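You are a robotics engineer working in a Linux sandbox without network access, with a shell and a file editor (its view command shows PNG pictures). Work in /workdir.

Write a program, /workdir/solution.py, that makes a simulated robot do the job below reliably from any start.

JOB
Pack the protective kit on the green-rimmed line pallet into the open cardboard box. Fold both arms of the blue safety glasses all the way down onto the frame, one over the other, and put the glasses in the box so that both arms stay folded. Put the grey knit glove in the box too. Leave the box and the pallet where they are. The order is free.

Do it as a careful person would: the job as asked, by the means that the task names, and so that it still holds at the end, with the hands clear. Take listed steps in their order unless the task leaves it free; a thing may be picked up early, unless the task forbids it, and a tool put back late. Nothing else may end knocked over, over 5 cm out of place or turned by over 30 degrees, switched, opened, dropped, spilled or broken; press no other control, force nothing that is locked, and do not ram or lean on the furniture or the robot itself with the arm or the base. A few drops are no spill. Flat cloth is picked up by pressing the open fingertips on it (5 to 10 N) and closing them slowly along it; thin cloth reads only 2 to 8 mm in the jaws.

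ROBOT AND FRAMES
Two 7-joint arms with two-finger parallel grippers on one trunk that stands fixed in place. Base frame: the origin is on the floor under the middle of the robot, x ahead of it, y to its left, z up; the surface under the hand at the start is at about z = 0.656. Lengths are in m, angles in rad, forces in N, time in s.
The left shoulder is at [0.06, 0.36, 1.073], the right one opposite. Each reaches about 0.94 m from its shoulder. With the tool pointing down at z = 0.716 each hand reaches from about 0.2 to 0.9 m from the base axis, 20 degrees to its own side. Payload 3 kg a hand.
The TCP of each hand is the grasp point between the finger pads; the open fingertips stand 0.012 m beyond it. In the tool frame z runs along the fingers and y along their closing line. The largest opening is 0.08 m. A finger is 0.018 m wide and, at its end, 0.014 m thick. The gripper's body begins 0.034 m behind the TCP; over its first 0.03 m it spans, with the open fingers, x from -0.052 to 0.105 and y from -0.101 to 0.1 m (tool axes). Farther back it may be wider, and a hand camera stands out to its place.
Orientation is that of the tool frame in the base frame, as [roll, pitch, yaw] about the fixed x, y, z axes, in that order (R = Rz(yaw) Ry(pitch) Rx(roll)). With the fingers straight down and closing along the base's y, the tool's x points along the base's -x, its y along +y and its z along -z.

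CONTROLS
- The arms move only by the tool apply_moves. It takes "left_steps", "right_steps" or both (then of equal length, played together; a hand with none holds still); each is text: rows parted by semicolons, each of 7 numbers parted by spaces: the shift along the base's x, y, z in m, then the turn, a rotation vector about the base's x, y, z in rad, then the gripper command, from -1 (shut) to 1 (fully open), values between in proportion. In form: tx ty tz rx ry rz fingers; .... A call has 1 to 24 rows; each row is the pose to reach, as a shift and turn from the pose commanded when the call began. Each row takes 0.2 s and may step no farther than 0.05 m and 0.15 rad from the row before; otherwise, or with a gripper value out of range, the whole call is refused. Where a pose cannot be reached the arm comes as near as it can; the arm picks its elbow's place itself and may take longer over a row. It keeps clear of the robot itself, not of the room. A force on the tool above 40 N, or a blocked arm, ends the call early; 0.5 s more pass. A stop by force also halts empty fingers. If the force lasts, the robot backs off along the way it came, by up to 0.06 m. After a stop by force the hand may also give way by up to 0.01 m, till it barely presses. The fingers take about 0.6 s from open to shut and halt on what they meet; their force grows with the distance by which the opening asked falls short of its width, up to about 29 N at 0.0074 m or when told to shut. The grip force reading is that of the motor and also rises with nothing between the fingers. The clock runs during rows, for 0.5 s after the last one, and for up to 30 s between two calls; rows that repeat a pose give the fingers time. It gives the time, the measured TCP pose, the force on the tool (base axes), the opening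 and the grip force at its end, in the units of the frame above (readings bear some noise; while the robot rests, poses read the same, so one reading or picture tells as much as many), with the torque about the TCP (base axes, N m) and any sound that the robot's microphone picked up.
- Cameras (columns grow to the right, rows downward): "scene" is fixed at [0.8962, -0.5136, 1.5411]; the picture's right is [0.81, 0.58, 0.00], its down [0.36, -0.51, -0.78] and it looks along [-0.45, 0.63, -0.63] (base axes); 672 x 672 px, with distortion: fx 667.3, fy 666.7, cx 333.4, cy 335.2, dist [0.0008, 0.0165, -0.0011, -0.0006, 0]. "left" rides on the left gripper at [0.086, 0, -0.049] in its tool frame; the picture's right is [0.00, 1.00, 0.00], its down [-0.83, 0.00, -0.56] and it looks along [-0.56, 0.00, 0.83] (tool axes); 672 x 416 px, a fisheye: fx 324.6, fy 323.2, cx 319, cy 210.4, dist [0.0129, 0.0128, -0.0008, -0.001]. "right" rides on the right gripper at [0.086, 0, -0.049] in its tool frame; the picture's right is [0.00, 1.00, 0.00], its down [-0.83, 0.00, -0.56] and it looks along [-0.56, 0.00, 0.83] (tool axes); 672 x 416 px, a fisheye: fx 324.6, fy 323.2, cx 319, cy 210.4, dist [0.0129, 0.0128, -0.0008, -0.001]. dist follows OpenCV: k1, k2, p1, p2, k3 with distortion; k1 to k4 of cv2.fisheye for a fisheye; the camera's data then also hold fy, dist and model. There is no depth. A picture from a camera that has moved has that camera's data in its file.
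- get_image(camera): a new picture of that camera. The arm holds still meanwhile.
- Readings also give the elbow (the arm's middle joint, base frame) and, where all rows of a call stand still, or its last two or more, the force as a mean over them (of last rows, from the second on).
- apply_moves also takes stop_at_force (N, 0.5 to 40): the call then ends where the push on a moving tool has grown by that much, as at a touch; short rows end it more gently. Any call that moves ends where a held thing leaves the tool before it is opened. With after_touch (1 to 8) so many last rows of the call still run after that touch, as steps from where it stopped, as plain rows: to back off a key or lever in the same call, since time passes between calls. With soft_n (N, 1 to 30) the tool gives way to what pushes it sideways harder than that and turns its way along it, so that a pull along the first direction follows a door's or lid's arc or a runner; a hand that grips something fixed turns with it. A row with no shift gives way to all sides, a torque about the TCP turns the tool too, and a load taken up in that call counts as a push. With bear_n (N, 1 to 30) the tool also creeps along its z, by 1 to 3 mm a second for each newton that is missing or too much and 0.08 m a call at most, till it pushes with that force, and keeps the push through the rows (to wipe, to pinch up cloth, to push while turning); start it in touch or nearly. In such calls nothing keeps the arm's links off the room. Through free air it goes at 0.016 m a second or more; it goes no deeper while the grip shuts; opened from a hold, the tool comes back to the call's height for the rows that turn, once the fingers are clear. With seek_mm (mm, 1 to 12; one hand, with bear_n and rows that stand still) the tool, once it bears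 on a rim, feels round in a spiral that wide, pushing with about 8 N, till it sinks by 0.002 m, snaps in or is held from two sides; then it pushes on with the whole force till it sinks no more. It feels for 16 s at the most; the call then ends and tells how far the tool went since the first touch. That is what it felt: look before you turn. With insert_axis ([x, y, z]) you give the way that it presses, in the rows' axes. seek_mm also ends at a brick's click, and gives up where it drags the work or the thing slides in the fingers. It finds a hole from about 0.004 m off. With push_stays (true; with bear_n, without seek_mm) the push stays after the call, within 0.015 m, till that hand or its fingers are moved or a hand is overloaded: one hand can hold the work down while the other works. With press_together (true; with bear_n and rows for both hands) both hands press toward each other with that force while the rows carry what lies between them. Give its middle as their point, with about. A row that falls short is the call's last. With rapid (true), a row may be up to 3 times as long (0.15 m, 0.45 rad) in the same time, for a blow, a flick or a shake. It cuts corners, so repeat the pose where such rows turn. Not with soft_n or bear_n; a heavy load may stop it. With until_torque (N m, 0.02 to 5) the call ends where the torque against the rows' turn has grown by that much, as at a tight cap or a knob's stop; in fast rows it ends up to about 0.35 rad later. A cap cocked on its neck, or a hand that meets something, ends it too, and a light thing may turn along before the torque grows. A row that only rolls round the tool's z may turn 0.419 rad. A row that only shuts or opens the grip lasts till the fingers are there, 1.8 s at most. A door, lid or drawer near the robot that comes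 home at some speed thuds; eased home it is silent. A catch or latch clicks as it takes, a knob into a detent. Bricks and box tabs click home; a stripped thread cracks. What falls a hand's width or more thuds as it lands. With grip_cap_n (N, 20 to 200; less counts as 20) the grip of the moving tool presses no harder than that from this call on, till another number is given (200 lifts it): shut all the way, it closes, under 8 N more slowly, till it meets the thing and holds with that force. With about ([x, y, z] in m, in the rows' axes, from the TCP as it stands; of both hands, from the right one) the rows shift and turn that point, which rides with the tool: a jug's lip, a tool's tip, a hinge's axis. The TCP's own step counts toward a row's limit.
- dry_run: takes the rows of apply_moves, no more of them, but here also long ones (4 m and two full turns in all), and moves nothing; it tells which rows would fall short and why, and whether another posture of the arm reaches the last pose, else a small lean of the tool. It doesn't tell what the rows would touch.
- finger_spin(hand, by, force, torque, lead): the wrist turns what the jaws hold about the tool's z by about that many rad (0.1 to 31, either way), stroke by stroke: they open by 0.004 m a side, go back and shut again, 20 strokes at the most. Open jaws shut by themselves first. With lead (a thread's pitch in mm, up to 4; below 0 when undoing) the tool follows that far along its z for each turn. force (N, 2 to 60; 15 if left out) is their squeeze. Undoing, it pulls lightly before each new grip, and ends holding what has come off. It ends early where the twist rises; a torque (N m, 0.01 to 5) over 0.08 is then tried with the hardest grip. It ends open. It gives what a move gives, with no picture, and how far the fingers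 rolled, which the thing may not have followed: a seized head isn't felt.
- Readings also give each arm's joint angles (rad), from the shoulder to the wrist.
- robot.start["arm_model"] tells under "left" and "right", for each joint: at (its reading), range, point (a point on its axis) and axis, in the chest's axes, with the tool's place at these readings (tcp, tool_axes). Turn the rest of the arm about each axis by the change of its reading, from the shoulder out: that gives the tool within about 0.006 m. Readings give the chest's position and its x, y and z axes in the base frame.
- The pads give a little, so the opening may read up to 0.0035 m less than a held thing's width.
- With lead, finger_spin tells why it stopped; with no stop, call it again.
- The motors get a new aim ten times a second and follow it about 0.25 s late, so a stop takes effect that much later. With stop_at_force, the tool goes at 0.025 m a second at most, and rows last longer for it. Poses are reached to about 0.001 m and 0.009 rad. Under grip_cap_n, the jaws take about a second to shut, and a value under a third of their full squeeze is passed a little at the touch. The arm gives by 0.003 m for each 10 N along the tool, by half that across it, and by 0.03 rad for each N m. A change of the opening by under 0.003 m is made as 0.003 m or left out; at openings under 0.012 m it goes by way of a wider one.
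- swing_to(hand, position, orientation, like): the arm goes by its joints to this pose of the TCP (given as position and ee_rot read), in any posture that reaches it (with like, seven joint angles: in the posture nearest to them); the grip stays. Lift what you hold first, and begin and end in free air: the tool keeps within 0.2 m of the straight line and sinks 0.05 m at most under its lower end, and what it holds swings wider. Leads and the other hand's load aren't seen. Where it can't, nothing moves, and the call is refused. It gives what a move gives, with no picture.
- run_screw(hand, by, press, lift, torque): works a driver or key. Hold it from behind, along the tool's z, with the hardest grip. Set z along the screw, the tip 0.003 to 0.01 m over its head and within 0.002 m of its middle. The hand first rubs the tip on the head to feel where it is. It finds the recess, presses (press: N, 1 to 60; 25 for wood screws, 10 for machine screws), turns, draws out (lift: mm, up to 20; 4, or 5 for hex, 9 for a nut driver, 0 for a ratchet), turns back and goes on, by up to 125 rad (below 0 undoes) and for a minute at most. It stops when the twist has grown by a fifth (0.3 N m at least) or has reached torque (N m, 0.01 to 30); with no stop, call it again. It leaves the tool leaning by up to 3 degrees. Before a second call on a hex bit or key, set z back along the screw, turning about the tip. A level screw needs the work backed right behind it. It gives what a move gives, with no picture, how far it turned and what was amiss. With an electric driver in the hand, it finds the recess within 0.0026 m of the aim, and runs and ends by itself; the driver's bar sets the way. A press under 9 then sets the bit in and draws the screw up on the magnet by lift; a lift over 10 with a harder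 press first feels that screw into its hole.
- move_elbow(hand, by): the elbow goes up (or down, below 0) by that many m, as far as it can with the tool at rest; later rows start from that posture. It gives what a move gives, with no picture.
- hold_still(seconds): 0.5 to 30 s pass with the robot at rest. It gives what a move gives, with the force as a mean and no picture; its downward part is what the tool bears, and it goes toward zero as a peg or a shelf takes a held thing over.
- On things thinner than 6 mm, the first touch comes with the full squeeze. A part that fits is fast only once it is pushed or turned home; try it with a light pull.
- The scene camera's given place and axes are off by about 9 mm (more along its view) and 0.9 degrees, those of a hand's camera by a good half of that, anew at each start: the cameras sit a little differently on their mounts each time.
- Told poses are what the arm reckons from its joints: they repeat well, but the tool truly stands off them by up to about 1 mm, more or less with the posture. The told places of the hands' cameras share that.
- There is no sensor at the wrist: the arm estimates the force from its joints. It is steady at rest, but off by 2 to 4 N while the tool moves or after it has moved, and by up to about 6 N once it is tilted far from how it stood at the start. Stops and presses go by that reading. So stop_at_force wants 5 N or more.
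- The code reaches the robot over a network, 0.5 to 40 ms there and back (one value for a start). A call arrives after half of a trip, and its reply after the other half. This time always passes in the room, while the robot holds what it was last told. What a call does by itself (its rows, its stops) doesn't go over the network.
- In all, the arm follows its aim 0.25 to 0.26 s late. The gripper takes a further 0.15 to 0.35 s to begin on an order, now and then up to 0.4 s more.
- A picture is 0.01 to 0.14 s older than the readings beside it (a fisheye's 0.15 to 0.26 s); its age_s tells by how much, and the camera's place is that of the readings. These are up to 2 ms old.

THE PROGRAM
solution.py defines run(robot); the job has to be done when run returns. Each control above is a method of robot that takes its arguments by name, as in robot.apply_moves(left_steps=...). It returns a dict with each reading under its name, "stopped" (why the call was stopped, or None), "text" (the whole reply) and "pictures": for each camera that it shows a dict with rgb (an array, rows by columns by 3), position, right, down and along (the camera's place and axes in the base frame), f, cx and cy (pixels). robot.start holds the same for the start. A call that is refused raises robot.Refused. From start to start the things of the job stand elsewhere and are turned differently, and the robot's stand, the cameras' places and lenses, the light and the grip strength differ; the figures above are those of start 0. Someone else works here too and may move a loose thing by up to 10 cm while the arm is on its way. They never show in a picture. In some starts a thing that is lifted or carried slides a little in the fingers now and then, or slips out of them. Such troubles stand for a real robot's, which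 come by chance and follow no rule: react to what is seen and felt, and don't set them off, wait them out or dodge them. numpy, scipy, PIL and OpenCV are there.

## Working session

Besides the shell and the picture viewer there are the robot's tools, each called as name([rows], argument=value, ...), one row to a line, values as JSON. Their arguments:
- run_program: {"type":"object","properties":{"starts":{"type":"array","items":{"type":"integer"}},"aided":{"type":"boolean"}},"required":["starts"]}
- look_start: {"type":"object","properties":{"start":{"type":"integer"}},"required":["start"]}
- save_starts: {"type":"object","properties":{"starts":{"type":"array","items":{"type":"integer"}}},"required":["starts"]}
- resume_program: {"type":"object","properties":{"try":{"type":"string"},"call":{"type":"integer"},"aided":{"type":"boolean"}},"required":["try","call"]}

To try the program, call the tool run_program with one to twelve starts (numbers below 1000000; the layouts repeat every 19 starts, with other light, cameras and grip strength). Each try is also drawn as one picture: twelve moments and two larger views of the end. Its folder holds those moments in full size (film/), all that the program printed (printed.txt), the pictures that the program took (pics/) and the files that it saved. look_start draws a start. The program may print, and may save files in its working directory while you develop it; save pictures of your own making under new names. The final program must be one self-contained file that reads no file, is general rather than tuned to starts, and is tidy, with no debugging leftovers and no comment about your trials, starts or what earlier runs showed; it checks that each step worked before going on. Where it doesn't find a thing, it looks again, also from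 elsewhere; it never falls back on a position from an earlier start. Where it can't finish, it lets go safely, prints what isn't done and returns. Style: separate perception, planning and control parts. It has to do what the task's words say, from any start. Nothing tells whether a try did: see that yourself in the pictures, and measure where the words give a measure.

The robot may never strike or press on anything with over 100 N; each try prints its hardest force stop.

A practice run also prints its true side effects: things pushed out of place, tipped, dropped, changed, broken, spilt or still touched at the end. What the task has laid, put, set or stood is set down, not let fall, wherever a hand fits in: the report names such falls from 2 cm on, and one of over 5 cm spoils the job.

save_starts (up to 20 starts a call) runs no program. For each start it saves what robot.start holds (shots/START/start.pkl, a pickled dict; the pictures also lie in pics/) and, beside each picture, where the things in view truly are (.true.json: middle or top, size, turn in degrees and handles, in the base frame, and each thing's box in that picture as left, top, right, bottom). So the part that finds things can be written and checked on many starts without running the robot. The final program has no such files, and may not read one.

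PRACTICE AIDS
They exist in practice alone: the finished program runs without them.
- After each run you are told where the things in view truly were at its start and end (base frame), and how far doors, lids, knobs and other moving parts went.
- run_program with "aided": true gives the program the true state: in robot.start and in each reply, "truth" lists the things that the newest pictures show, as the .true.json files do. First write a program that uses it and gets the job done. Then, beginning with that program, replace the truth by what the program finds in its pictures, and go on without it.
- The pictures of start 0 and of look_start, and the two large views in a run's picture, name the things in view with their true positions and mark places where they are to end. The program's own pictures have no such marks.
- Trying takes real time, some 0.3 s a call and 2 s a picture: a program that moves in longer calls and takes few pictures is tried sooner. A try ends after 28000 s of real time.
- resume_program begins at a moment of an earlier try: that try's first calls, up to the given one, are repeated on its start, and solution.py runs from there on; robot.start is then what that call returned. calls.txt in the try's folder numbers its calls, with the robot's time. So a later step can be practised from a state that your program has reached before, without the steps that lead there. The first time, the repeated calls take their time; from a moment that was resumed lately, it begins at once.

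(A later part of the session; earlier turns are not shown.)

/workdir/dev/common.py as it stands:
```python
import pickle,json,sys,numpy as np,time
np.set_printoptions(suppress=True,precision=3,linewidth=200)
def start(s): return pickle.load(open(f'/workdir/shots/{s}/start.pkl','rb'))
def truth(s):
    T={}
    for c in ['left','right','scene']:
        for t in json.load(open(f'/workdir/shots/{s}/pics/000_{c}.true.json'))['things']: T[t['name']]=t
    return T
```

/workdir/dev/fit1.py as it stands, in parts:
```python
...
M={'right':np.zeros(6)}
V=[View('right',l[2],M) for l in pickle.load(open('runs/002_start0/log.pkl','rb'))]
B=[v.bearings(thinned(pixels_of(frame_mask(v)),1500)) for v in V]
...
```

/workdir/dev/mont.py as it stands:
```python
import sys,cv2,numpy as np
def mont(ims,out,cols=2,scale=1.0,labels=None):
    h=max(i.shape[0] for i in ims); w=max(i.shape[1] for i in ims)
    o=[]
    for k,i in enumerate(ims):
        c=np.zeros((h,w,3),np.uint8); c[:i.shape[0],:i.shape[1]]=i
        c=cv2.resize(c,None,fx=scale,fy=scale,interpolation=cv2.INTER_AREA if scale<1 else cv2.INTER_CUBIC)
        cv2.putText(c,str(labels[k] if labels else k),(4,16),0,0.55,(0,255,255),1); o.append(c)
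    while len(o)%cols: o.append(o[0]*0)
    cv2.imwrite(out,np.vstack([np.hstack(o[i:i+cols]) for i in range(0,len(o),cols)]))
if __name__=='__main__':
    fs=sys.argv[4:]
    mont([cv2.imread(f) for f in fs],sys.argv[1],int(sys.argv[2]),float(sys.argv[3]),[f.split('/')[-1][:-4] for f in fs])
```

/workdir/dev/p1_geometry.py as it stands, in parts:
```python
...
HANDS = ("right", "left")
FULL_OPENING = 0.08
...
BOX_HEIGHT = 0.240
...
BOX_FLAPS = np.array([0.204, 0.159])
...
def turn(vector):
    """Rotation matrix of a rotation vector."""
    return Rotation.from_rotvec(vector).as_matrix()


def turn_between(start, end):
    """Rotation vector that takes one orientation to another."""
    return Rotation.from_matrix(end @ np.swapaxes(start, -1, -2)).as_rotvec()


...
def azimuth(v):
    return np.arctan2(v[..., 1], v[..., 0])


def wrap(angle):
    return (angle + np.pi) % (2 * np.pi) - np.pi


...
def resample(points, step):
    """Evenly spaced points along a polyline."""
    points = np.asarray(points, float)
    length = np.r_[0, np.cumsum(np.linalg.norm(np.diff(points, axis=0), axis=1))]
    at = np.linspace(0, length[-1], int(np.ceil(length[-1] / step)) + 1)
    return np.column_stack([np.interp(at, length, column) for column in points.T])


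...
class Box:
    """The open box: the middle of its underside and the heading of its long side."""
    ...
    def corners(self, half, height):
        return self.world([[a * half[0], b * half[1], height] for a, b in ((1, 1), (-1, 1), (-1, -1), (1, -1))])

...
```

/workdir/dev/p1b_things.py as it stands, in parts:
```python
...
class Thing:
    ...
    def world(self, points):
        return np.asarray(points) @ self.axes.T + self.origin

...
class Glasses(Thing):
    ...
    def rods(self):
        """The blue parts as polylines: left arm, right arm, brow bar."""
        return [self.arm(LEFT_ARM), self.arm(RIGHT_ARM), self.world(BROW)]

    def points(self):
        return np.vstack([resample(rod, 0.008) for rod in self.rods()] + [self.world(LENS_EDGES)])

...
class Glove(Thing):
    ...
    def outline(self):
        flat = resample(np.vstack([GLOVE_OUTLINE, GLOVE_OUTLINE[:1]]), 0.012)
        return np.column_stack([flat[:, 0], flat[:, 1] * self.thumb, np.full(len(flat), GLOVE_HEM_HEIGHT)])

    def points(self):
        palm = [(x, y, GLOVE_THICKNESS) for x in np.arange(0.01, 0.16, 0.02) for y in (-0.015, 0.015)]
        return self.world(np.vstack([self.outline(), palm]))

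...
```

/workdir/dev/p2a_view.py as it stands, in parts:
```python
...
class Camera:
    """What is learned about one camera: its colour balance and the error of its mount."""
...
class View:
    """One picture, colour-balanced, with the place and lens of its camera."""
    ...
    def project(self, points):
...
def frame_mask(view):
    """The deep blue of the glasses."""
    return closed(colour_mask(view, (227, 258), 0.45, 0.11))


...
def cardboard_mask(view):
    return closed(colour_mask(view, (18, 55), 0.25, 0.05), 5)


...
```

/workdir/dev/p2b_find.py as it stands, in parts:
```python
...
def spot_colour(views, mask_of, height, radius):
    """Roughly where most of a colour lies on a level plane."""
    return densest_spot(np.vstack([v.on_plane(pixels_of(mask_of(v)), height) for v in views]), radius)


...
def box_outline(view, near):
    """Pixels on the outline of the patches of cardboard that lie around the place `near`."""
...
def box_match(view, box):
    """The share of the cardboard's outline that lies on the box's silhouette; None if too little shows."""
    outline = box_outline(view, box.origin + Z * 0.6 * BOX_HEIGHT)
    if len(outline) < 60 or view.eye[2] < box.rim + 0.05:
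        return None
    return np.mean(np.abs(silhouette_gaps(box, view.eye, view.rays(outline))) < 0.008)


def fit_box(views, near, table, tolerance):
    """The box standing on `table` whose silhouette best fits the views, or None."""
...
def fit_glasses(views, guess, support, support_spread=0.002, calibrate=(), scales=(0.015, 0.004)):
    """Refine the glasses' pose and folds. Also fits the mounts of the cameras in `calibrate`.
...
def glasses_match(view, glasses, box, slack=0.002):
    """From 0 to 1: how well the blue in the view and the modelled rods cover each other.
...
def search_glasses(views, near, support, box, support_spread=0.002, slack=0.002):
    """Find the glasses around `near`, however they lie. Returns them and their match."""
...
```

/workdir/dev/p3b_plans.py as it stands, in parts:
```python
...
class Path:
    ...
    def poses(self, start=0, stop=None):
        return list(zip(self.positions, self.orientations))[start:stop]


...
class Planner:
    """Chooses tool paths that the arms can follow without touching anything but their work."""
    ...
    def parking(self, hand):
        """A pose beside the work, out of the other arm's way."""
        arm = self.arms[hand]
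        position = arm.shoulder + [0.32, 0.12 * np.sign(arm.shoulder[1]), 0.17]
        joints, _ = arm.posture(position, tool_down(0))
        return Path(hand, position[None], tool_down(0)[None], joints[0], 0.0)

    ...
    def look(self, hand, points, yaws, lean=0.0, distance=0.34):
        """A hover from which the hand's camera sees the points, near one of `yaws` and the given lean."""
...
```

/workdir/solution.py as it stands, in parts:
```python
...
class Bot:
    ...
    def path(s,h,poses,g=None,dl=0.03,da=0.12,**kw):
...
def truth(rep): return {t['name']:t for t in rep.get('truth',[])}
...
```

View /workdir/tmp/lay.png

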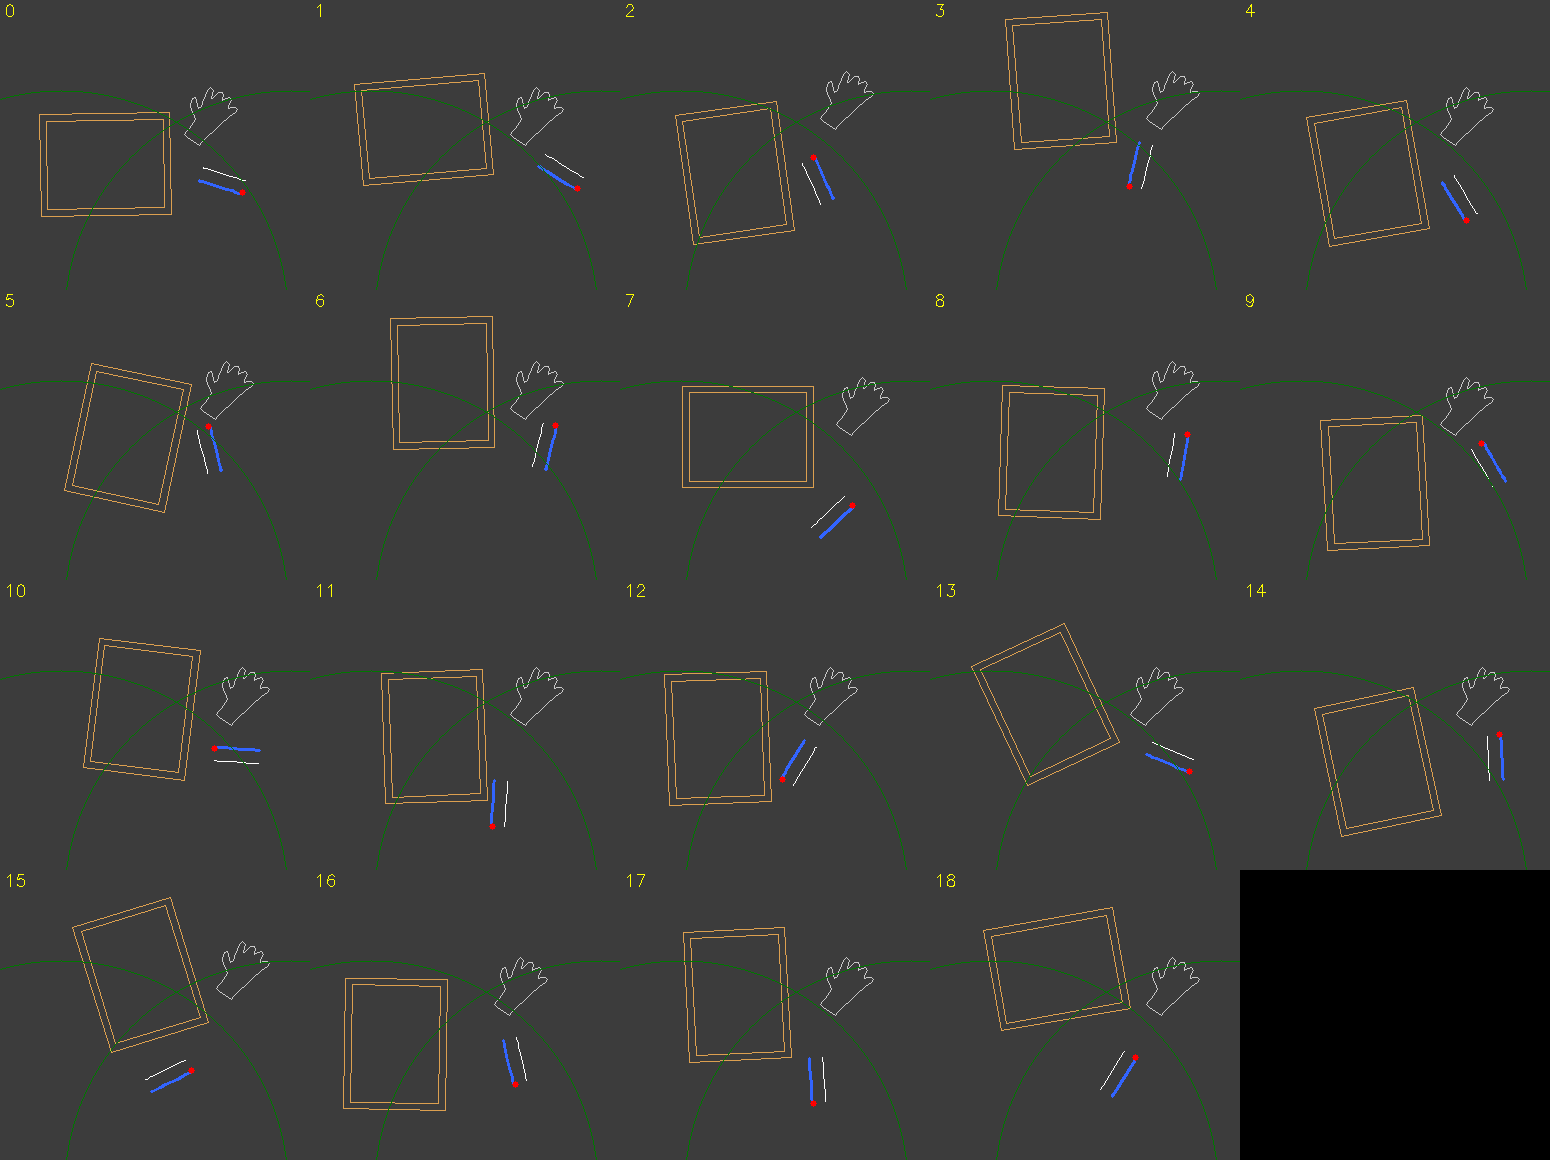

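```bash
cd /workdir && cat > dev/p4_control.py <<'E'


# ======================================================================================
# Control: moves, jaws and pictures
# ======================================================================================

MOST_ROWS = 24
FREE_STEP = 0.030           # length of a row in free air,
LOADED_STEP = 0.018         # with a thing in the hand,
NEAR_STEP = 0.007           # and close to the work
TURN_STEP = 0.10
TOUCH_FORCE = 7.0


class Setback(Exception):
    """A step did not go as planned; the scene has to be looked at again."""


class Rig:
    """The robot's arms, jaws and cameras."""

    def __init__(self, robot):
        self.robot, self.readings = robot, robot.start
        self.openings = dict.fromkeys(HANDS, FULL_OPENING)
        self.cameras = {name: Camera(picture) for name, picture in robot.start["pictures"].items()}
        self.first_views = [View(self.cameras[name], picture) for name, picture in robot.start["pictures"].items()]

    def pose(self, hand):
        return (np.array(self.readings[f"{hand}_position"]),
                Rotation.from_euler("xyz", self.readings[f"{hand}_ee_rot"]).as_matrix())

    def width(self, hand):
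        return self.readings[f"{hand}_gripper_width"]

    def view(self, name):
        """A picture taken at rest, since the hand cameras lag behind the readings."""
        self.readings = self.robot.hold_still(seconds=0.5)
        picture = self.robot.get_image(camera=name)["pictures"][name]
        return View(self.cameras[name], picture, self.width(name) if name in HANDS else FULL_OPENING)

    def swing(self, path):
        """Go by the joints to the hover at which a path starts."""
        angles = Rotation.from_matrix(path.orientations[0]).as_euler("xyz")
        self._call(self.robot.swing_to, hand=path.hand, position=path.positions[0].tolist(),
                   orientation=angles.tolist(), like=path.joints.tolist())
        if self.readings["stopped"] or np.linalg.norm(self.pose(path.hand)[0] - path.positions[0]) > 0.01:
            raise Setback(f"the {path.hand} hand did not reach its hover")

    def glide(self, hand, poses, step=FREE_STEP):
        """Move in straight lines through the poses."""
        stop = self._play(hand, self._rows(hand, poses, step))
        if stop:
            raise Setback(f"the {hand} hand was stopped: {stop}")

    def feel(self, hand, position, step):
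        """Move slowly to a position, stopping at a touch. Returns whether it touched."""
        rows = self._rows(hand, [(position, self.pose(hand)[1])], step)
        return bool(self._play(hand, rows, stop_at_force=TOUCH_FORCE))

    def jaws(self, hand, opening):
        """Open or shut the jaws. Returns the width that they come to."""
        self.openings[hand] = opening
        self._play(hand, [self.pose(hand)])
        return self.width(hand)

    def _rows(self, hand, poses, step):
        """The way through the poses, cut into steps that the controller accepts."""
        rows = [self.pose(hand)]
        for position, orientation in poses:
            last_position, last_orientation = rows[-1]
            shift, spin = position - last_position, turn_between(last_orientation, orientation)
            count = int(max(np.linalg.norm(shift) / step, np.linalg.norm(spin) / TURN_STEP)) + 1
            rows += [(last_position + shift * share, turn(spin * share) @ last_orientation)
                     for share in np.arange(1, count + 1) / count]
        return rows[1:]

    def _play(self, hand, rows, **options):
        """Send the rows. Returns why they were stopped, or None."""
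        grip = 2 * self.openings[hand] / FULL_OPENING - 1
        for first in range(0, len(rows), MOST_ROWS):
            position, orientation = self.pose(hand)
            steps = "; ".join(" ".join(f"{number:.5f}" for number in (*(p - position), *turn_between(orientation, o), grip))
                              for p, o in rows[first:first + MOST_ROWS])
            self._call(self.robot.apply_moves, **{f"{hand}_steps": steps}, **options)
            if self.readings["stopped"]:
                return self.readings["stopped"]
        return None

    def _call(self, control, **arguments):
        try:
            self.readings = control(**arguments)
        except self.robot.Refused as refusal:
            raise Setback(f"a move was refused: {refusal}") from refusal
E
cat > dev/x_log.py <<'E'


# ---------------- dev only: logging wrapper ----------------
import pickle, time
np.set_printoptions(suppress=True, precision=3, linewidth=200)
class Spy:
    def __init__(s, robot):
        s._r = robot; s.start = robot.start; s.Refused = robot.Refused; s.log = []; s.last = robot.start; s.n = 0
        s.truth = {t['name']: t for t in robot.start.get('truth', [])}; s.tag = ''
    def __getattr__(s, name):
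        f = getattr(s._r, name)
        def call(**kw):
            s.n += 1
            r = f(**kw)
            if name == 'get_image':
                T = {t['name']: t for t in r.get('truth') or []}; s.truth.update(T)
                s.log.append((s.tag, kw['camera'], r['pictures'][kw['camera']], r.get('truth'), {k: v for k, v in s.last.items() if k not in ('pictures', 'text')}))
            else:
                s.last = r
                if r.get('stopped'): print('   STOP #%d t=%.1f' % (s.n, r['clock']), r['stopped'])
            return r
        return call
    def save(s):
        pickle.dump(s.log, open('log.pkl', 'wb')); pickle.dump(s.start, open('start.pkl', 'wb'))
E
cat > dev/x_exp.py <<'E'
def run(robot):
    spy = Spy(robot); rig = Rig(spy); P = Planner(robot.start); T = spy.truth
    c = T['open carton']; P.box = Box(np.array([*c['top'][:2], 0.72]), np.radians(c['yaw']))
    g = T['safety glasses']; G = Glasses(np.array([*g['centre'][:2], 0.72]), turn(Z * np.radians(g['yaw'])))
    def sw(p):
        t = rig.readings['clock']; rig.swing(p)
        print('swing', p.hand, p.positions[0], 'dt %.1f' % (rig.readings['clock'] - t), 'dq', np.array(rig.readings[p.hand + '_joint angles']) - p.joints, rig.pose(p.hand)[0] - p.positions[0])
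    try:
        sw(P.parking('right'))
        for hand in ('left', 'right'):
            toward = azimuth(G.middle - P.arms[hand].shoulder)
            for dy, lean in ((0, 0), (-1.3, 0.3), (1.3, 0.0), (np.pi, 0.2)):
                p = P.look(hand, G.points(), [toward + dy], lean)
                spy.tag = 'cal'
                if p: sw(p); rig.view(hand)
            p = P.look(hand, P.box.corners(BOX_FLAPS, BOX_HEIGHT), [P.box.yaw + np.pi / 2, P.box.yaw - np.pi / 2], 0.3, 0.36)
            spy.tag = 'box'
            if p: sw(p); rig.view(hand)
            if hand == 'left': sw(P.parking(hand)); print(rig.readings['text'])
        spy.tag = 'scene'; rig.view('scene')
    finally:
        spy.save()
E
cat > dev/build.sh <<'E'
#!/bin/bash
# usage: build.sh [extra dev files...]; with none, the final program
cd /workdir/dev
cat p1_geometry.py p1b_things.py p2a_view.py p2b_find.py p3a_arm.py p3b_plans.py p4_control.py $(ls p5*.py 2>/dev/null) "$@" > ../solution.py
python -m py_compile ../solution.py && rm -rf ../__pycache__ && wc -l ../solution.py
E
chmod +x dev/build.sh; dev/build.sh x_log.py x_exp.py
```

```text
1210 ../solution.py
```

run_program(starts=[5,3,11], aided=true)

```text
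start 5: the program ran to its end; ended at 51 s after 34 calls; force stops 0; side effects: none; picture: runs/007_start5/film.png
truly, at the start (base frame, m): glasses left arm middle [0.622, -0.096, 0.82], turned to 0.0 degrees (shut 0.0, open 88.0); glasses right arm middle [0.485, -0.139, 0.82], turned to 0.0 degrees (shut 0.0, open 88.0); safety glasses middle [0.55, -0.103, 0.74], turned -166.0 degrees; open carton top [0.59, 0.152, 0.726], turned 168.0 degrees; knit glove middle [0.738, -0.153, 0.733]; open cardboard box middle [0.589, 0.155, 0.84], turned 168.0 degrees
truly, at the end (base frame, m): glasses left arm middle [0.622, -0.096, 0.82], turned to 0.0 degrees (shut 0.0, open 88.0); glasses right arm middle [0.485, -0.139, 0.82], turned to 0.0 degrees (shut 0.0, open 88.0); safety glasses middle [0.55, -0.103, 0.74], turned -166.0 degrees; open carton top [0.59, 0.152, 0.726], turned 168.0 degrees; knit glove middle [0.738, -0.153, 0.733]; open cardboard box middle [0.589, 0.155, 0.84], turned 168.0 degrees
truly, parts that move: glasses left arm turns from 0 (shut) to 88 (open) degrees: 0 at the start, 0 to 0 on the way, 0 at the end; glasses right arm turns from 0 (shut) to 88 (open) degrees: 0 at the start, 0 to 0 on the way, 0 at the end; first pallet turntable turns from 0 (shut) to 360 (open) degrees: 0 at the start, 0 to 0 on the way, 0 at the end; conveyor roller turns from 0 (shut) to 360 (open) degrees: 0 at the start, 0 to 0 on the way, 0 at the end; conveyor roller turns from 0 (shut) to 360 (open) degrees: 0 at the start, 0 to 0 on the way, 0 at the end; conveyor roller turns from 0 (shut) to 360 (open) degrees: 0 at the start, 0 to 0 on the way, 0 at the end; conveyor roller turns from 0 (shut) to 360 (open) degrees: 0 at the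 start, 0 to 0 on the way, 0 at the end
swing right [ 0.38  -0.48   1.243] dt 1.7 dq [-0.002 -0.001 -0.002  0.001  0.005 -0.002 -0.004] [-0. -0.  0.]
swing left [ 0.492 -0.045  1.044] dt 1.6 dq [-0.032 -0.     0.035  0.002 -0.009 -0.006  0.007] [-0. -0. -0.]
swing left [ 0.565 -0.076  1.055] dt 2.5 dq [-0.049  0.002  0.061 -0.003 -0.024  0.006  0.012] [0. 0. 0.]
swing left [ 0.479 -0.144  1.044] dt 4.3 dq [ 0.026  0.003 -0.03  -0.006  0.01   0.007 -0.005] [0. 0. 0.]
swing left [ 0.572 -0.125  1.055] dt 6.9 dq [-0.038  0.001  0.045  0.001 -0.026 -0.003  0.017] [ 0.001 -0.    -0.   ]
swing left [0.58  0.188 1.237] dt 3.8 dq [ 0.061 -0.003 -0.061  0.006  0.001 -0.006 -0.002] [-0.  0.  0.]
swing left [0.38  0.48  1.243] dt 2.7 dq [-0.004  0.002  0.003 -0.     0.002 -0.002 -0.001] [ 0.001  0.    -0.   ]
clock: 28.6
left_position: [0.381, 0.48, 1.2426]
left_ee_rot: [-3.142, 0.0, 3.141]
left_wrist_force: [0.4, 0.1, 0.6]
left_ft_torque: [-0.09, 0.1, -0.02]
left_gripper_width: 0.08
left_finger_force: 0.0
left_joint angles: [-0.363, -0.667, 0.003, 2.251, 0.002, 1.557, -0.36]
left_elbow: [-0.0618, 0.3131, 1.3721]
right_position: [0.38, -0.4803, 1.243]
right_ee_rot: [3.14, 0.001, -3.14]
right_wrist_force: [0.0, 0.6, 0.5]
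right_ft_torque: [-0.08, 0.04, 0.1]
right_gripper_width: 0.08
right_finger_force: 0.1
right_joint angles: [-0.36, -0.668, 0.0, 2.251, 0.002, 1.559, -0.361]
right_elbow: [-0.063, -0.314, 1.3719]
chest position: [0.0, -0.0002, 1.0729]
chest axes: [[1.0, 0.0, -0.0001], [0.0, 1.0, 0.0], [0.0001, 0.0, 1.0]]
swing right [ 0.479 -0.144  1.044] dt 2.1 dq [-0.017  0.003  0.017 -0.002  0.003  0.004  0.   ] [ 0.  0. -0.]
swing right [ 0.528 -0.081  1.055] dt 2.4 dq [-0.065 -0.001  0.066  0.001 -0.004 -0.001  0.007] [ 0. -0.  0.]
swing right [ 0.571 -0.182  1.044] dt 4.4 dq [-0.038 -0.     0.038 -0.001 -0.002  0.003  0.001] [-0.  0.  0.]
swing right [ 0.577 -0.088  1.055] dt 3.1 dq [-0.138 -0.001  0.14   0.003 -0.006 -0.004  0.001] [ 0.     0.001 -0.   ]
swing right [0.544 0.073 1.224] dt 4.7 dq [-0.018  0.001  0.023  0.001 -0.009  0.001  0.006] [ 0. -0. -0.]

start 3: the program ran to its end; ended at 50 s after 34 calls; force stops 0; side effects: none; picture: runs/007_start3/film.png
truly, at the start (base frame, m): glasses left arm middle [0.467, -0.077, 0.82], turned to 0.0 degrees (shut 0.0, open 88.0); glasses right arm middle [0.608, -0.105, 0.82], turned to 0.0 degrees (shut 0.0, open 88.0); safety glasses middle [0.534, -0.105, 0.74], turned -14.0 degrees; open carton top [0.798, 0.142, 0.726], turned -176.0 degrees; knit glove middle [0.738, -0.203, 0.733]; open cardboard box middle [0.796, 0.145, 0.84], turned -176.0 degrees
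truly, at the end (base frame, m): glasses left arm middle [0.467, -0.077, 0.82], turned to 0.0 degrees (shut 0.0, open 88.0); glasses right arm middle [0.608, -0.105, 0.82], turned to 0.0 degrees (shut 0.0, open 88.0); safety glasses middle [0.534, -0.105, 0.74], turned -14.0 degrees; open carton top [0.798, 0.142, 0.726], turned -176.0 degrees; knit glove middle [0.738, -0.203, 0.733]; open cardboard box middle [0.796, 0.145, 0.84], turned -176.0 degrees
truly, parts that move: glasses left arm turns from 0 (shut) to 88 (open) degrees: 0 at the start, 0 to 0 on the way, 0 at the end; glasses right arm turns from 0 (shut) to 88 (open) degrees: 0 at the start, 0 to 0 on the way, 0 at the end; first pallet turntable turns from 0 (shut) to 360 (open) degrees: 0 at the start, 0 to 0 on the way, 0 at the end; conveyor roller turns from 0 (shut) to 360 (open) degrees: 0 at the start, 0 to 0 on the way, 0 at the end; conveyor roller turns from 0 (shut) to 360 (open) degrees: 0 at the start, 0 to 0 on the way, 0 at the end; conveyor roller turns from 0 (shut) to 360 (open) degrees: 0 at the start, 0 to 0 on the way, 0 at the end; conveyor roller turns from 0 (shut) to 360 (open) degrees: 0 at the start, 0 to 0 on the way, 0 at the end
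swing right [ 0.38  -0.48   1.243] dt 1.9 dq [-0.002  0.001  0.    -0.001  0.002  0.001 -0.001] [-0.  0.  0.]
swing left [ 0.477 -0.047  1.044] dt 1.9 dq [-0.008  0.003  0.007 -0.005 -0.003  0.007  0.002] [ 0.001  0.001 -0.   ]
swing left [ 0.55  -0.078  1.055] dt 2.5 dq [-0.042  0.     0.049 -0.    -0.017 -0.001  0.011] [ 0.  0. -0.]
swing left [ 0.464 -0.146  1.044] dt 4.4 dq [ 0.012 -0.    -0.014  0.001 -0.     0.    -0.004] [-0. -0. -0.]
swing left [ 0.556 -0.127  1.055] dt 7.0 dq [-0.052  0.002  0.058 -0.002 -0.022  0.     0.011] [0. 0. 0.]
swing left [0.761 0.279 1.201] dt 3.4 dq [ 0.009  0.002 -0.017 -0.006  0.014  0.007 -0.006] [-0.  0.  0.]
swing left [0.38  0.48  1.243] dt 2.7 dq [ 0.003  0.001  0.    -0.001 -0.002 -0.002  0.005] [ 0.    -0.    -0.001]
clock: 28.9
left_position: [0.3801, 0.4798, 1.2426]
left_ee_rot: [3.14, 0.0, -3.14]
left_wrist_force: [-2.4, 0.1, 0.4]
left_ft_torque: [-0.07, -0.11, -0.27]
left_gripper_width: 0.08
left_finger_force: 0.1
left_joint angles: [-0.356, -0.668, 0.0, 2.251, -0.002, 1.557, -0.354]
left_elbow: [-0.0629, 0.3139, 1.3719]
right_position: [0.3802, -0.48, 1.2434]
right_ee_rot: [-3.142, 0.0, 3.141]
right_wrist_force: [0.8, 0.5, 0.6]
right_ft_torque: [0.13, 0.04, 0.09]
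right_gripper_width: 0.08
right_finger_force: 0.0
right_joint angles: [-0.36, -0.667, 0.0, 2.25, 0.0, 1.56, -0.36]
right_elbow: [-0.0619, -0.314, 1.3721]
chest position: [0.0, -0.0, 1.0732]
chest axes: [[1.0, 0.0002, 0.0001], [-0.0002, 1.0, -0.0001], [-0.0001, 0.0001, 1.0]]
swing right [ 0.464 -0.146  1.044] dt 2.3 dq [-0.019 -0.     0.019  0.002  0.002 -0.002 -0.002] [-0.001  0.    -0.   ]
swing right [ 0.512 -0.083  1.055] dt 2.5 dq [-0.084  0.     0.086  0.002 -0.003 -0.004  0.003] [-0.     0.    -0.001]
swing right [ 0.555 -0.184  1.044] dt 4.5 dq [-0.009 -0.001  0.009 -0.001 -0.     0.003 -0.001] [-0. -0.  0.]
swing right [ 0.561 -0.09   1.055] dt 3.1 dq [-0.077  0.003  0.077 -0.004  0.004  0.004 -0.003] [ 0. -0.  0.]
swing right [0.699 0.043 1.232] dt 2.4 dq [-0.048  0.001  0.066 -0.    -0.031 -0.003  0.012] [ 0.001  0.    -0.   ]

start 11: the program ran to its end; ended at 56 s after 34 calls; force stops 0; side effects: none; picture: runs/007_start11/film.png
truly, at the start (base frame, m): glasses left arm middle [0.282, -0.023, 0.82], turned to 0.0 degrees (shut 0.0, open 88.0); glasses right arm middle [0.426, -0.025, 0.82], turned to 0.0 degrees (shut 0.0, open 88.0); safety glasses middle [0.353, -0.039, 0.74], turned -4.0 degrees; open carton top [0.561, 0.163, 0.726], turned -178.0 degrees; knit glove middle [0.688, -0.153, 0.733]; open cardboard box middle [0.559, 0.166, 0.84], turned -178.0 degrees
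truly, at the end (base frame, m): glasses left arm middle [0.282, -0.023, 0.82], turned to 0.0 degrees (shut 0.0, open 88.0); glasses right arm middle [0.426, -0.025, 0.82], turned to 0.0 degrees (shut 0.0, open 88.0); safety glasses middle [0.353, -0.039, 0.74], turned -4.0 degrees; open carton top [0.561, 0.163, 0.726], turned -178.0 degrees; knit glove middle [0.688, -0.153, 0.733]; open cardboard box middle [0.559, 0.166, 0.84], turned -178.0 degrees; second core drill carriage lock middle [0.554, 0.858, 1.094], turned to 0.0 degrees (shut 0.0, open 180.0)
truly, parts that move: glasses left arm turns from 0 (shut) to 88 (open) degrees: 0 at the start, 0 to 0 on the way, 0 at the end; glasses right arm turns from 0 (shut) to 88 (open) degrees: 0 at the start, 0 to 0 on the way, 0 at the end; second core drill carriage lock turns from 0 (shut) to 180 (open) degrees: 0 at the start, 0 to 0 on the way, 0 at the end; first pallet turntable turns from 0 (shut) to 360 (open) degrees: 0 at the start, 0 to 0 on the way, 0 at the end
swing right [ 0.38  -0.48   1.243] dt 1.8 dq [-0.002 -0.001  0.     0.002  0.003 -0.    -0.002] [-0.    -0.001 -0.   ]
swing left [0.283 0.002 1.044] dt 2.3 dq [-0.006 -0.003  0.007  0.004 -0.002 -0.005  0.005] [-0.001 -0.     0.   ]
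swing left [ 0.338 -0.054  1.056] dt 2.9 dq [-0.008 -0.001  0.007  0.003 -0.002 -0.003  0.002] [ 0.  0. -0.]
swing left [ 0.275 -0.06   1.044] dt 4.1 dq [-0.06  -0.     0.059 -0.002  0.016  0.004 -0.013] [-0. -0.  0.]
swing left [ 0.369 -0.066  1.055] dt 7.0 dq [ 0.01  -0.003 -0.01   0.004  0.002 -0.006 -0.005] [ 0.  0. -0.]
swing left [0.543 0.195 1.237] dt 4.4 dq [ 0.135 -0.001 -0.129 -0.002 -0.005  0.002  0.003] [-0.    -0.     0.001]
swing left [0.38  0.48  1.243] dt 2.1 dq [-0.002  0.001 -0.002  0.001  0.002  0.    -0.001] [-0.     0.001 -0.001]
clock: 29.6
left_position: [0.3795, 0.4807, 1.2425]
left_ee_rot: [-3.14, 0.0, -3.138]
left_wrist_force: [0.1, 0.6, -1.4]
left_ft_torque: [-0.22, 0.16, 0.04]
left_gripper_width: 0.0801
left_finger_force: 0.2
left_joint angles: [-0.361, -0.668, -0.002, 2.253, 0.002, 1.559, -0.36]
left_elbow: [-0.063, 0.314, 1.372]
right_position: [0.3799, -0.4799, 1.2428]
right_ee_rot: [-3.142, 0.0, -3.142]
right_wrist_force: [-0.3, 1.2, -2.8]
right_ft_torque: [-0.06, -0.06, -0.08]
right_gripper_width: 0.0801
right_finger_force: 0.2
right_joint angles: [-0.36, -0.67, 0.002, 2.253, 0.0, 1.559, -0.358]
right_elbow: [-0.0631, -0.314, 1.372]
chest position: [-0.0001, 0.0001, 1.0731]
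chest axes: [[1.0, 0.0001, 0.0], [-0.0001, 1.0, 0.0], [0.0, 0.0, 1.0]]
swing right [ 0.296 -0.097  1.044] dt 2.8 dq [ 0.005  0.001 -0.007 -0.002 -0.002  0.001 -0.001] [0. 0. 0.]
swing right [ 0.327 -0.024  1.055] dt 2.4 dq [-0.047  0.001  0.045 -0.003  0.015  0.006 -0.015] [ 0.  0. -0.]
swing right [ 0.394 -0.11   1.044] dt 4.4 dq [ 0.017  0.001 -0.016 -0.001 -0.003  0.001  0.002] [-0.  0.  0.]
swing right [ 0.335 -0.057  1.068] dt 3.0 dq [ 0.024  0.001 -0.023 -0.001 -0.014  0.002  0.012] [ 0.  0. -0.]
swing right [0.57  0.147 1.239] dt 7.3 dq [ 0.036 -0.006 -0.07   0.009  0.043  0.001 -0.02 ] [-0. -0. -0.]
```

```bash
cd /workdir
cat > dev/lib.py <<'E'
from common import *
from mont import mont
import glob
_src=''.join(open(f).read() for f in sorted(glob.glob('/workdir/dev/p[1-5]*.py'),key=lambda f:f.split('/')[-1].replace('p1_','p1a')))
open('/workdir/tmp/_all.py','w').write(_src)
exec(compile(_src,'/workdir/tmp/_all.py','exec'))
def load(run):
    d=glob.glob(f'/workdir/runs/{run}')[0]; L=pickle.load(open(d+'/log.pkl','rb'))
    S=pickle.load(open(d+'/start.pkl','rb')); C={n:Camera(p) for n,p in S['pictures'].items()}
    V=[]
    for tag,c,p,T,r in L:
        v=View(C[c],p,r.get(c+'_gripper_width',.08)); v.tag,v.name,v.T,v.r=tag,c,{t['name']:t for t in T or []},r; V.append(v)
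    return S,C,V
def true_glasses(T):
    g=T['safety glasses']; return Glasses(np.array([*g['centre'][:2],g['centre'][2]-.02]),turn(Z*np.radians(g['yaw'])),np.radians([T.get(n,{'now':0})['now'] for n in('glasses left arm','glasses right arm')]))
def true_box(T):
    c=T['open carton']; return Box(np.array([*c['top'][:2],0.72]),np.radians(c['yaw']))
def draw(v,G=None,B=None,gl=None,pts=None,scale=1):
    im=cv2.resize(np.clip(v.rgb,0,255).astype(np.uint8)[...,::-1],None,fx=scale,fy=scale,interpolation=cv2.INTER_CUBIC)
    def dots(P,col):
        for x,y in v.project(P): cv2.circle(im,(int(round((x+.5)*scale-.5)),int(round((y+.5)*scale-.5))),1 if scale>1 else 0,col,-1)
    if G is not None:
        for r in G.rods(): dots(resample(r,.004),(0,255,255))
        dots(G.world(LENS_EDGES),(0,255,0))
    if B is not None:
        for half,h in((BOX_RIM,BOX_HEIGHT),(BOX_FLAPS,BOX_FLAP_HEIGHT),(BOX_INNER,BOX_FLOOR)):
            c=B.corners(half,h); dots(resample(np.vstack([c,c[:1]]),.005),(0,0,255))
    if gl is not None: dots(gl.world(gl.outline()),(255,0,255))
    if pts is not None: dots(pts,(255,255,0))
    return im
E
cat > dev/t_cal.py <<'E'
from lib import *
for run in sys.argv[1:]:
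    S,C,V=load(run); T={t['name']:t for t in S['truth']}; G0=true_glasses(T); B0=true_box(T); ims=[]
    for hand in HANDS:
        vs=[v for v in V if v.name==hand and v.tag=='cal']
        for n in (3,4):
          for spread in (0.02,0.002):
            C[hand].mount[:]=0; t0=time.time()
            near=spot_colour(vs[:1],frame_mask,0.76,0.09)
            G,m=search_glasses(vs[:1],near,0.72,B0,slack=0.004); t1=time.time()
            G,M=fit_glasses(vs[:n],G,0.72,spread,(C[hand],),(0.03,0.01,0.004)); C[hand].mount=M[C[hand]]
            print(run,hand,n,spread,'m%.2f'%m,'err',((G.origin-G0.origin)*1000).round(1),np.degrees(turn_between(G0.axes,G.axes)).round(1),np.degrees(G.folds).round(1),'mount',(C[hand].mount*1000).round(0),np.round([glasses_match(v,G,B0) for v in vs],2),'%.1f %.1f'%(t1-t0,time.time()-t1))
        vb=[v for v in V if v.name==hand and v.tag=='box']
        B=fit_box(vb,B0.origin+[.03,.02,0],0.72,0.004)
        print('   box',((B.origin-B0.origin)*1000).round(1),np.degrees(wrap(2*(B.yaw-B0.yaw))/2).round(1),[box_match(v,B) for v in vs+vb])
        ims+=[draw(v,G,B) for v in vs[:2]+vb]
    mont(ims,f'tmp/cal_{run}.png',3,0.8)
E
python dev/t_cal.py 007_start5 007_start3 007_start11
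```

```text
Traceback (most recent call last):
  File "/workdir/dev/t_cal.py", line 12, in <module>
    print(run,hand,n,spread,'m%.2f'%m,'err',((G.origin-G0.origin)*1000).round(1),np.degrees(turn_between(G0.axes,G.axes)).round(1),np.degrees(G.folds).round(1),'mount',(C[hand].mount*1000).round(0),np.round([glasses_match(v,G,B0) for v in vs],2),'%.1f %.1f'%(t1-t0,time.time()-t1))
                                                                                                                                                                                                      ~~~~~~~~^^^^^^^^^^^^^^^^^^^^^^^^^^^^^^^^^^^^^^^
TypeError: unsupported operand type(s) for *: 'NoneType' and 'float'
```

View /workdir/tmp/cal_007_start5.png

```text
The path /workdir/tmp/cal_007_start5.png does not exist. Please provide a valid path.
```

```bash
cd /workdir && sed -i 's/np.round(\[glasses_match(v,G,B0) for v in vs\],2)/np.array([glasses_match(v,G,B0) for v in vs],float).round(2)/; s/\[box_match(v,B) for v in vs+vb\]/np.array([box_match(v,B) for v in vs+vb],float).round(2)/' dev/t_cal.py && python dev/t_cal.py 007_start5 007_start3 007_start11
```

```text
007_start5 right 3 0.02 m0.71 err [-99.9 -25.  402.9] [78.2 66.2 55.5] [72.   1.4] mount [-5. 40. 25. -0.  0. -0.] [nan nan nan nan] 0.9 0.4
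007_start5 right 3 0.002 m0.71 err [-63.4 -22.3 405.8] [89.7 60.9 34.4] [41.3 47.6] mount [-7. 63. 33. -1. -0. -0.] [nan nan nan nan] 0.9 0.4
007_start5 right 4 0.02 m0.71 err [-51.4  -6.7 417. ] [96.5 52.8 27.8] [38.1 36.3] mount [-11.  66.  29.   1.  -1.   0.] [nan nan nan nan] 0.9 0.4
007_start5 right 4 0.002 m0.71 err [-51.1  -6.7 415.6] [96.4 53.2 27.9] [38.2 36.9] mount [-12.  65.  31.  -0.  -1.  -0.] [ nan  nan 0.29  nan] 0.9 0.6
   box [41.9 58.6  0. ] -0.2 [0. 0. 0. 0. 1.]
007_start5 left 3 0.02 m1.00 err [-1.6 -4.1 18.1] [-1.4 -0.1  0.9] [ 0.9 -0.3] mount [ 2.  8. 12. -6.  4.  0.] [0.98 1.   0.97 0.91] 0.8 0.2
007_start5 left 3 0.002 m1.00 err [-1.5 -4.  15.6] [-1.4 -0.1  0.9] [ 0.8 -0.4] mount [ 2.  7. 14. -5.  4.  1.] [0.98 1.   0.97 0.95] 0.8 0.2
007_start5 left 4 0.02 m1.00 err [-1.3 -3.   9.2] [-1.1 -0.   1. ] [ 0.  -0.2] mount [ 2.  7. 17.  5.  6.  3.] [0.99 1.   0.98 0.98] 0.8 0.2
007_start5 left 4 0.002 m1.00 err [-1.3 -3.1  6.9] [-1.1  0.   1. ] [-0.1 -0.3] mount [ 2.  6. 18.  4.  6.  3.] [0.99 1.   0.98 0.98] 0.8 0.2
   box [-23.5  60.3   0. ] -88.6 [1.   0.98 1.   0.   1.  ]
007_start3 right 3 0.02 m1.00 err [ 0.3  0.4 17.3] [ 1.2 -0.2 -0.6] [0.2 0. ] mount [ 1.  7. 12. -2.  9.  3.] [1.   0.99 1.   0.98] 0.9 0.1
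007_start3 right 3 0.002 m1.00 err [ 0.3  0.6 14.8] [ 1.2 -0.2 -0.6] [ 0. -0.] mount [ 2.  6. 13. -3.  9.  3.] [1.   0.99 1.   0.98] 0.9 0.1
007_start3 right 4 0.02 m1.00 err [ 0.4  0.6 13.5] [ 1.  -0.4 -0.6] [0.4 0.4] mount [ 3.  5. 16. -3.  5.  1.] [1.   0.99 1.   0.98] 0.9 0.2
007_start3 right 4 0.002 m1.00 err [ 0.5  0.7 11.1] [ 1.  -0.4 -0.6] [0.2 0.3] mount [ 3.  4. 17. -3.  5.  1.] [1.   0.99 1.   0.98] 0.9 0.2
   box [-22.8 -51.1   0. ] -85.6 [0.29 1.   0.77 0.   0.83]
007_start3 left 3 0.02 m1.00 err [-1.1 -0.8 14.4] [ 0.6 -0.2 -0.1] [-0.5  1.1] mount [ 1.  4. 11. -0. -4. -4.] [0.97 0.98 1.   0.89] 0.9 0.2
007_start3 left 3 0.002 m1.00 err [-0.9 -0.4  9.7] [ 0.6 -0.2 -0.1] [-0.7  0.6] mount [ 1.  2. 13.  0. -3. -3.] [0.98 0.98 1.   0.95] 0.9 0.1
007_start3 left 4 0.02 m1.00 err [-0.6  0.7  5.4] [ 0.7 -0.3 -0. ] [-0.5  0.2] mount [ 0.  2. 16.  6.  3.  0.] [0.98 0.99 1.   0.98] 0.9 0.2
007_start3 left 4 0.002 m1.00 err [-0.7  0.8  2.1] [ 0.6 -0.2 -0. ] [-0.7 -0.2] mount [ 0.  1. 17.  5.  2. -0.] [0.98 0.99 1.   0.97] 0.9 0.2
   box [ 11.5 -15.    0. ] 0.8 [1.   0.   1.   0.25 1.  ]
007_start11 right 3 0.02 m0.99 err [ 0.7  0.5 13.4] [ 1.4  0.5 -0.1] [0.4 0.2] mount [-6.  3.  6. -2. -1.  3.] [0.96 0.98 1.   0.75] 1.0 0.1
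007_start11 right 3 0.002 m0.99 err [0.8 1.  6.7] [ 1.4  0.5 -0. ] [-0.3  0.1] mount [-5. -0. 10. -3. -2.  2.] [0.96 0.98 1.   0.8 ] 1.0 0.1
007_start11 right 4 0.02 m0.99 err [1.4 0.4 1.6] [ 1.   0.1 -0.4] [-1.1  0.1] mount [ -2.  -2.  11.  -1. -11.   1.] [0.98 0.98 1.   1.  ] 1.0 0.2
007_start11 right 4 0.002 m0.99 err [1.4 0.4 0.8] [ 1.   0.1 -0.4] [-1.1  0.1] mount [ -2.  -3.  12.  -1. -11.   0.] [0.98 0.98 1.   1.  ] 1.0 0.2
   box [11.8 10.8  0. ] -0.7 [1.   1.   0.87  nan 1.  ]
007_start11 left 3 0.02 m1.00 err [-0.3  0.  10.8] [ 0.5 -0.4 -0.3] [0.1 1.5] mount [-4.  3.  6.  3. -5. -0.] [0.98 1.   0.98 0.93] 0.9 0.1
007_start11 left 3 0.002 m1.00 err [-1.   1.5  1.7] [ 0.5 -0.3 -0.2] [ 0.3 -1. ] mount [-4. -0.  7.  4. -2.  1.] [0.99 1.   0.98 1.  ] 0.9 0.1
007_start11 left 4 0.02 m1.00 err [-0.2  1.5  3. ] [ 0.6 -0.3 -0.2] [ 0.4 -0.1] mount [-4.  2.  9. 10. -3.  1.] [0.98 1.   0.98 1.  ] 0.9 0.1
007_start11 left 4 0.002 m1.00 err [-0.3  1.6  1.4] [ 0.6 -0.3 -0.2] [ 0.5 -0.4] mount [-4.  1. 10.  8. -2.  1.] [0.99 1.   0.98 1.  ] 0.9 0.1
   box [-35.2  59.6   0. ] -89.6 [1.   0.01 1.   0.16 1.  ]
```

View /workdir/tmp/cal_007_start5.png

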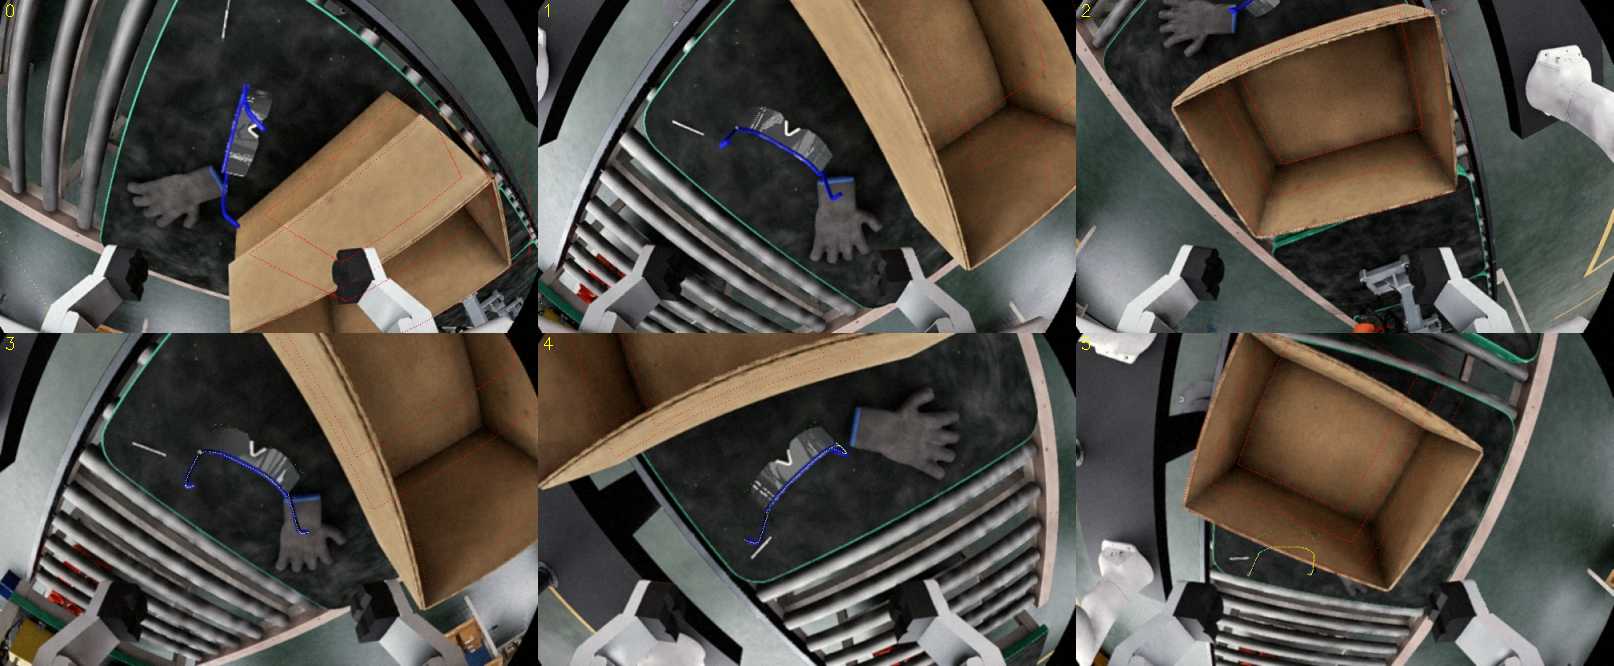

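```bash
cd /workdir && cat > dev/t_x.py <<'E'
from lib import *
S,C,V=load('007_start5'); T={t['name']:t for t in S['truth']}; G0=true_glasses(T); B0=true_box(T); ims=[]
for v in [v for v in V if v.tag=='box']:
    im=draw(v,None,B0,scale=1)
    o=box_outline(v,B0.origin+Z*.14)
    for x,y in o: cv2.circle(im,(int(x),int(y)),1,(0,255,0),-1)
    ims+=[im,(cardboard_mask(v)[...,None]*np.uint8([255,255,255]))]
v=[v for v in V if v.name=='right'][0]
ims+=[draw(v,G0),(frame_mask(v)[...,None]*np.uint8([255,255,255]))]
mont(ims,'tmp/x.png',2,1)
E
python dev/t_x.py
```

```text
(no output)
```

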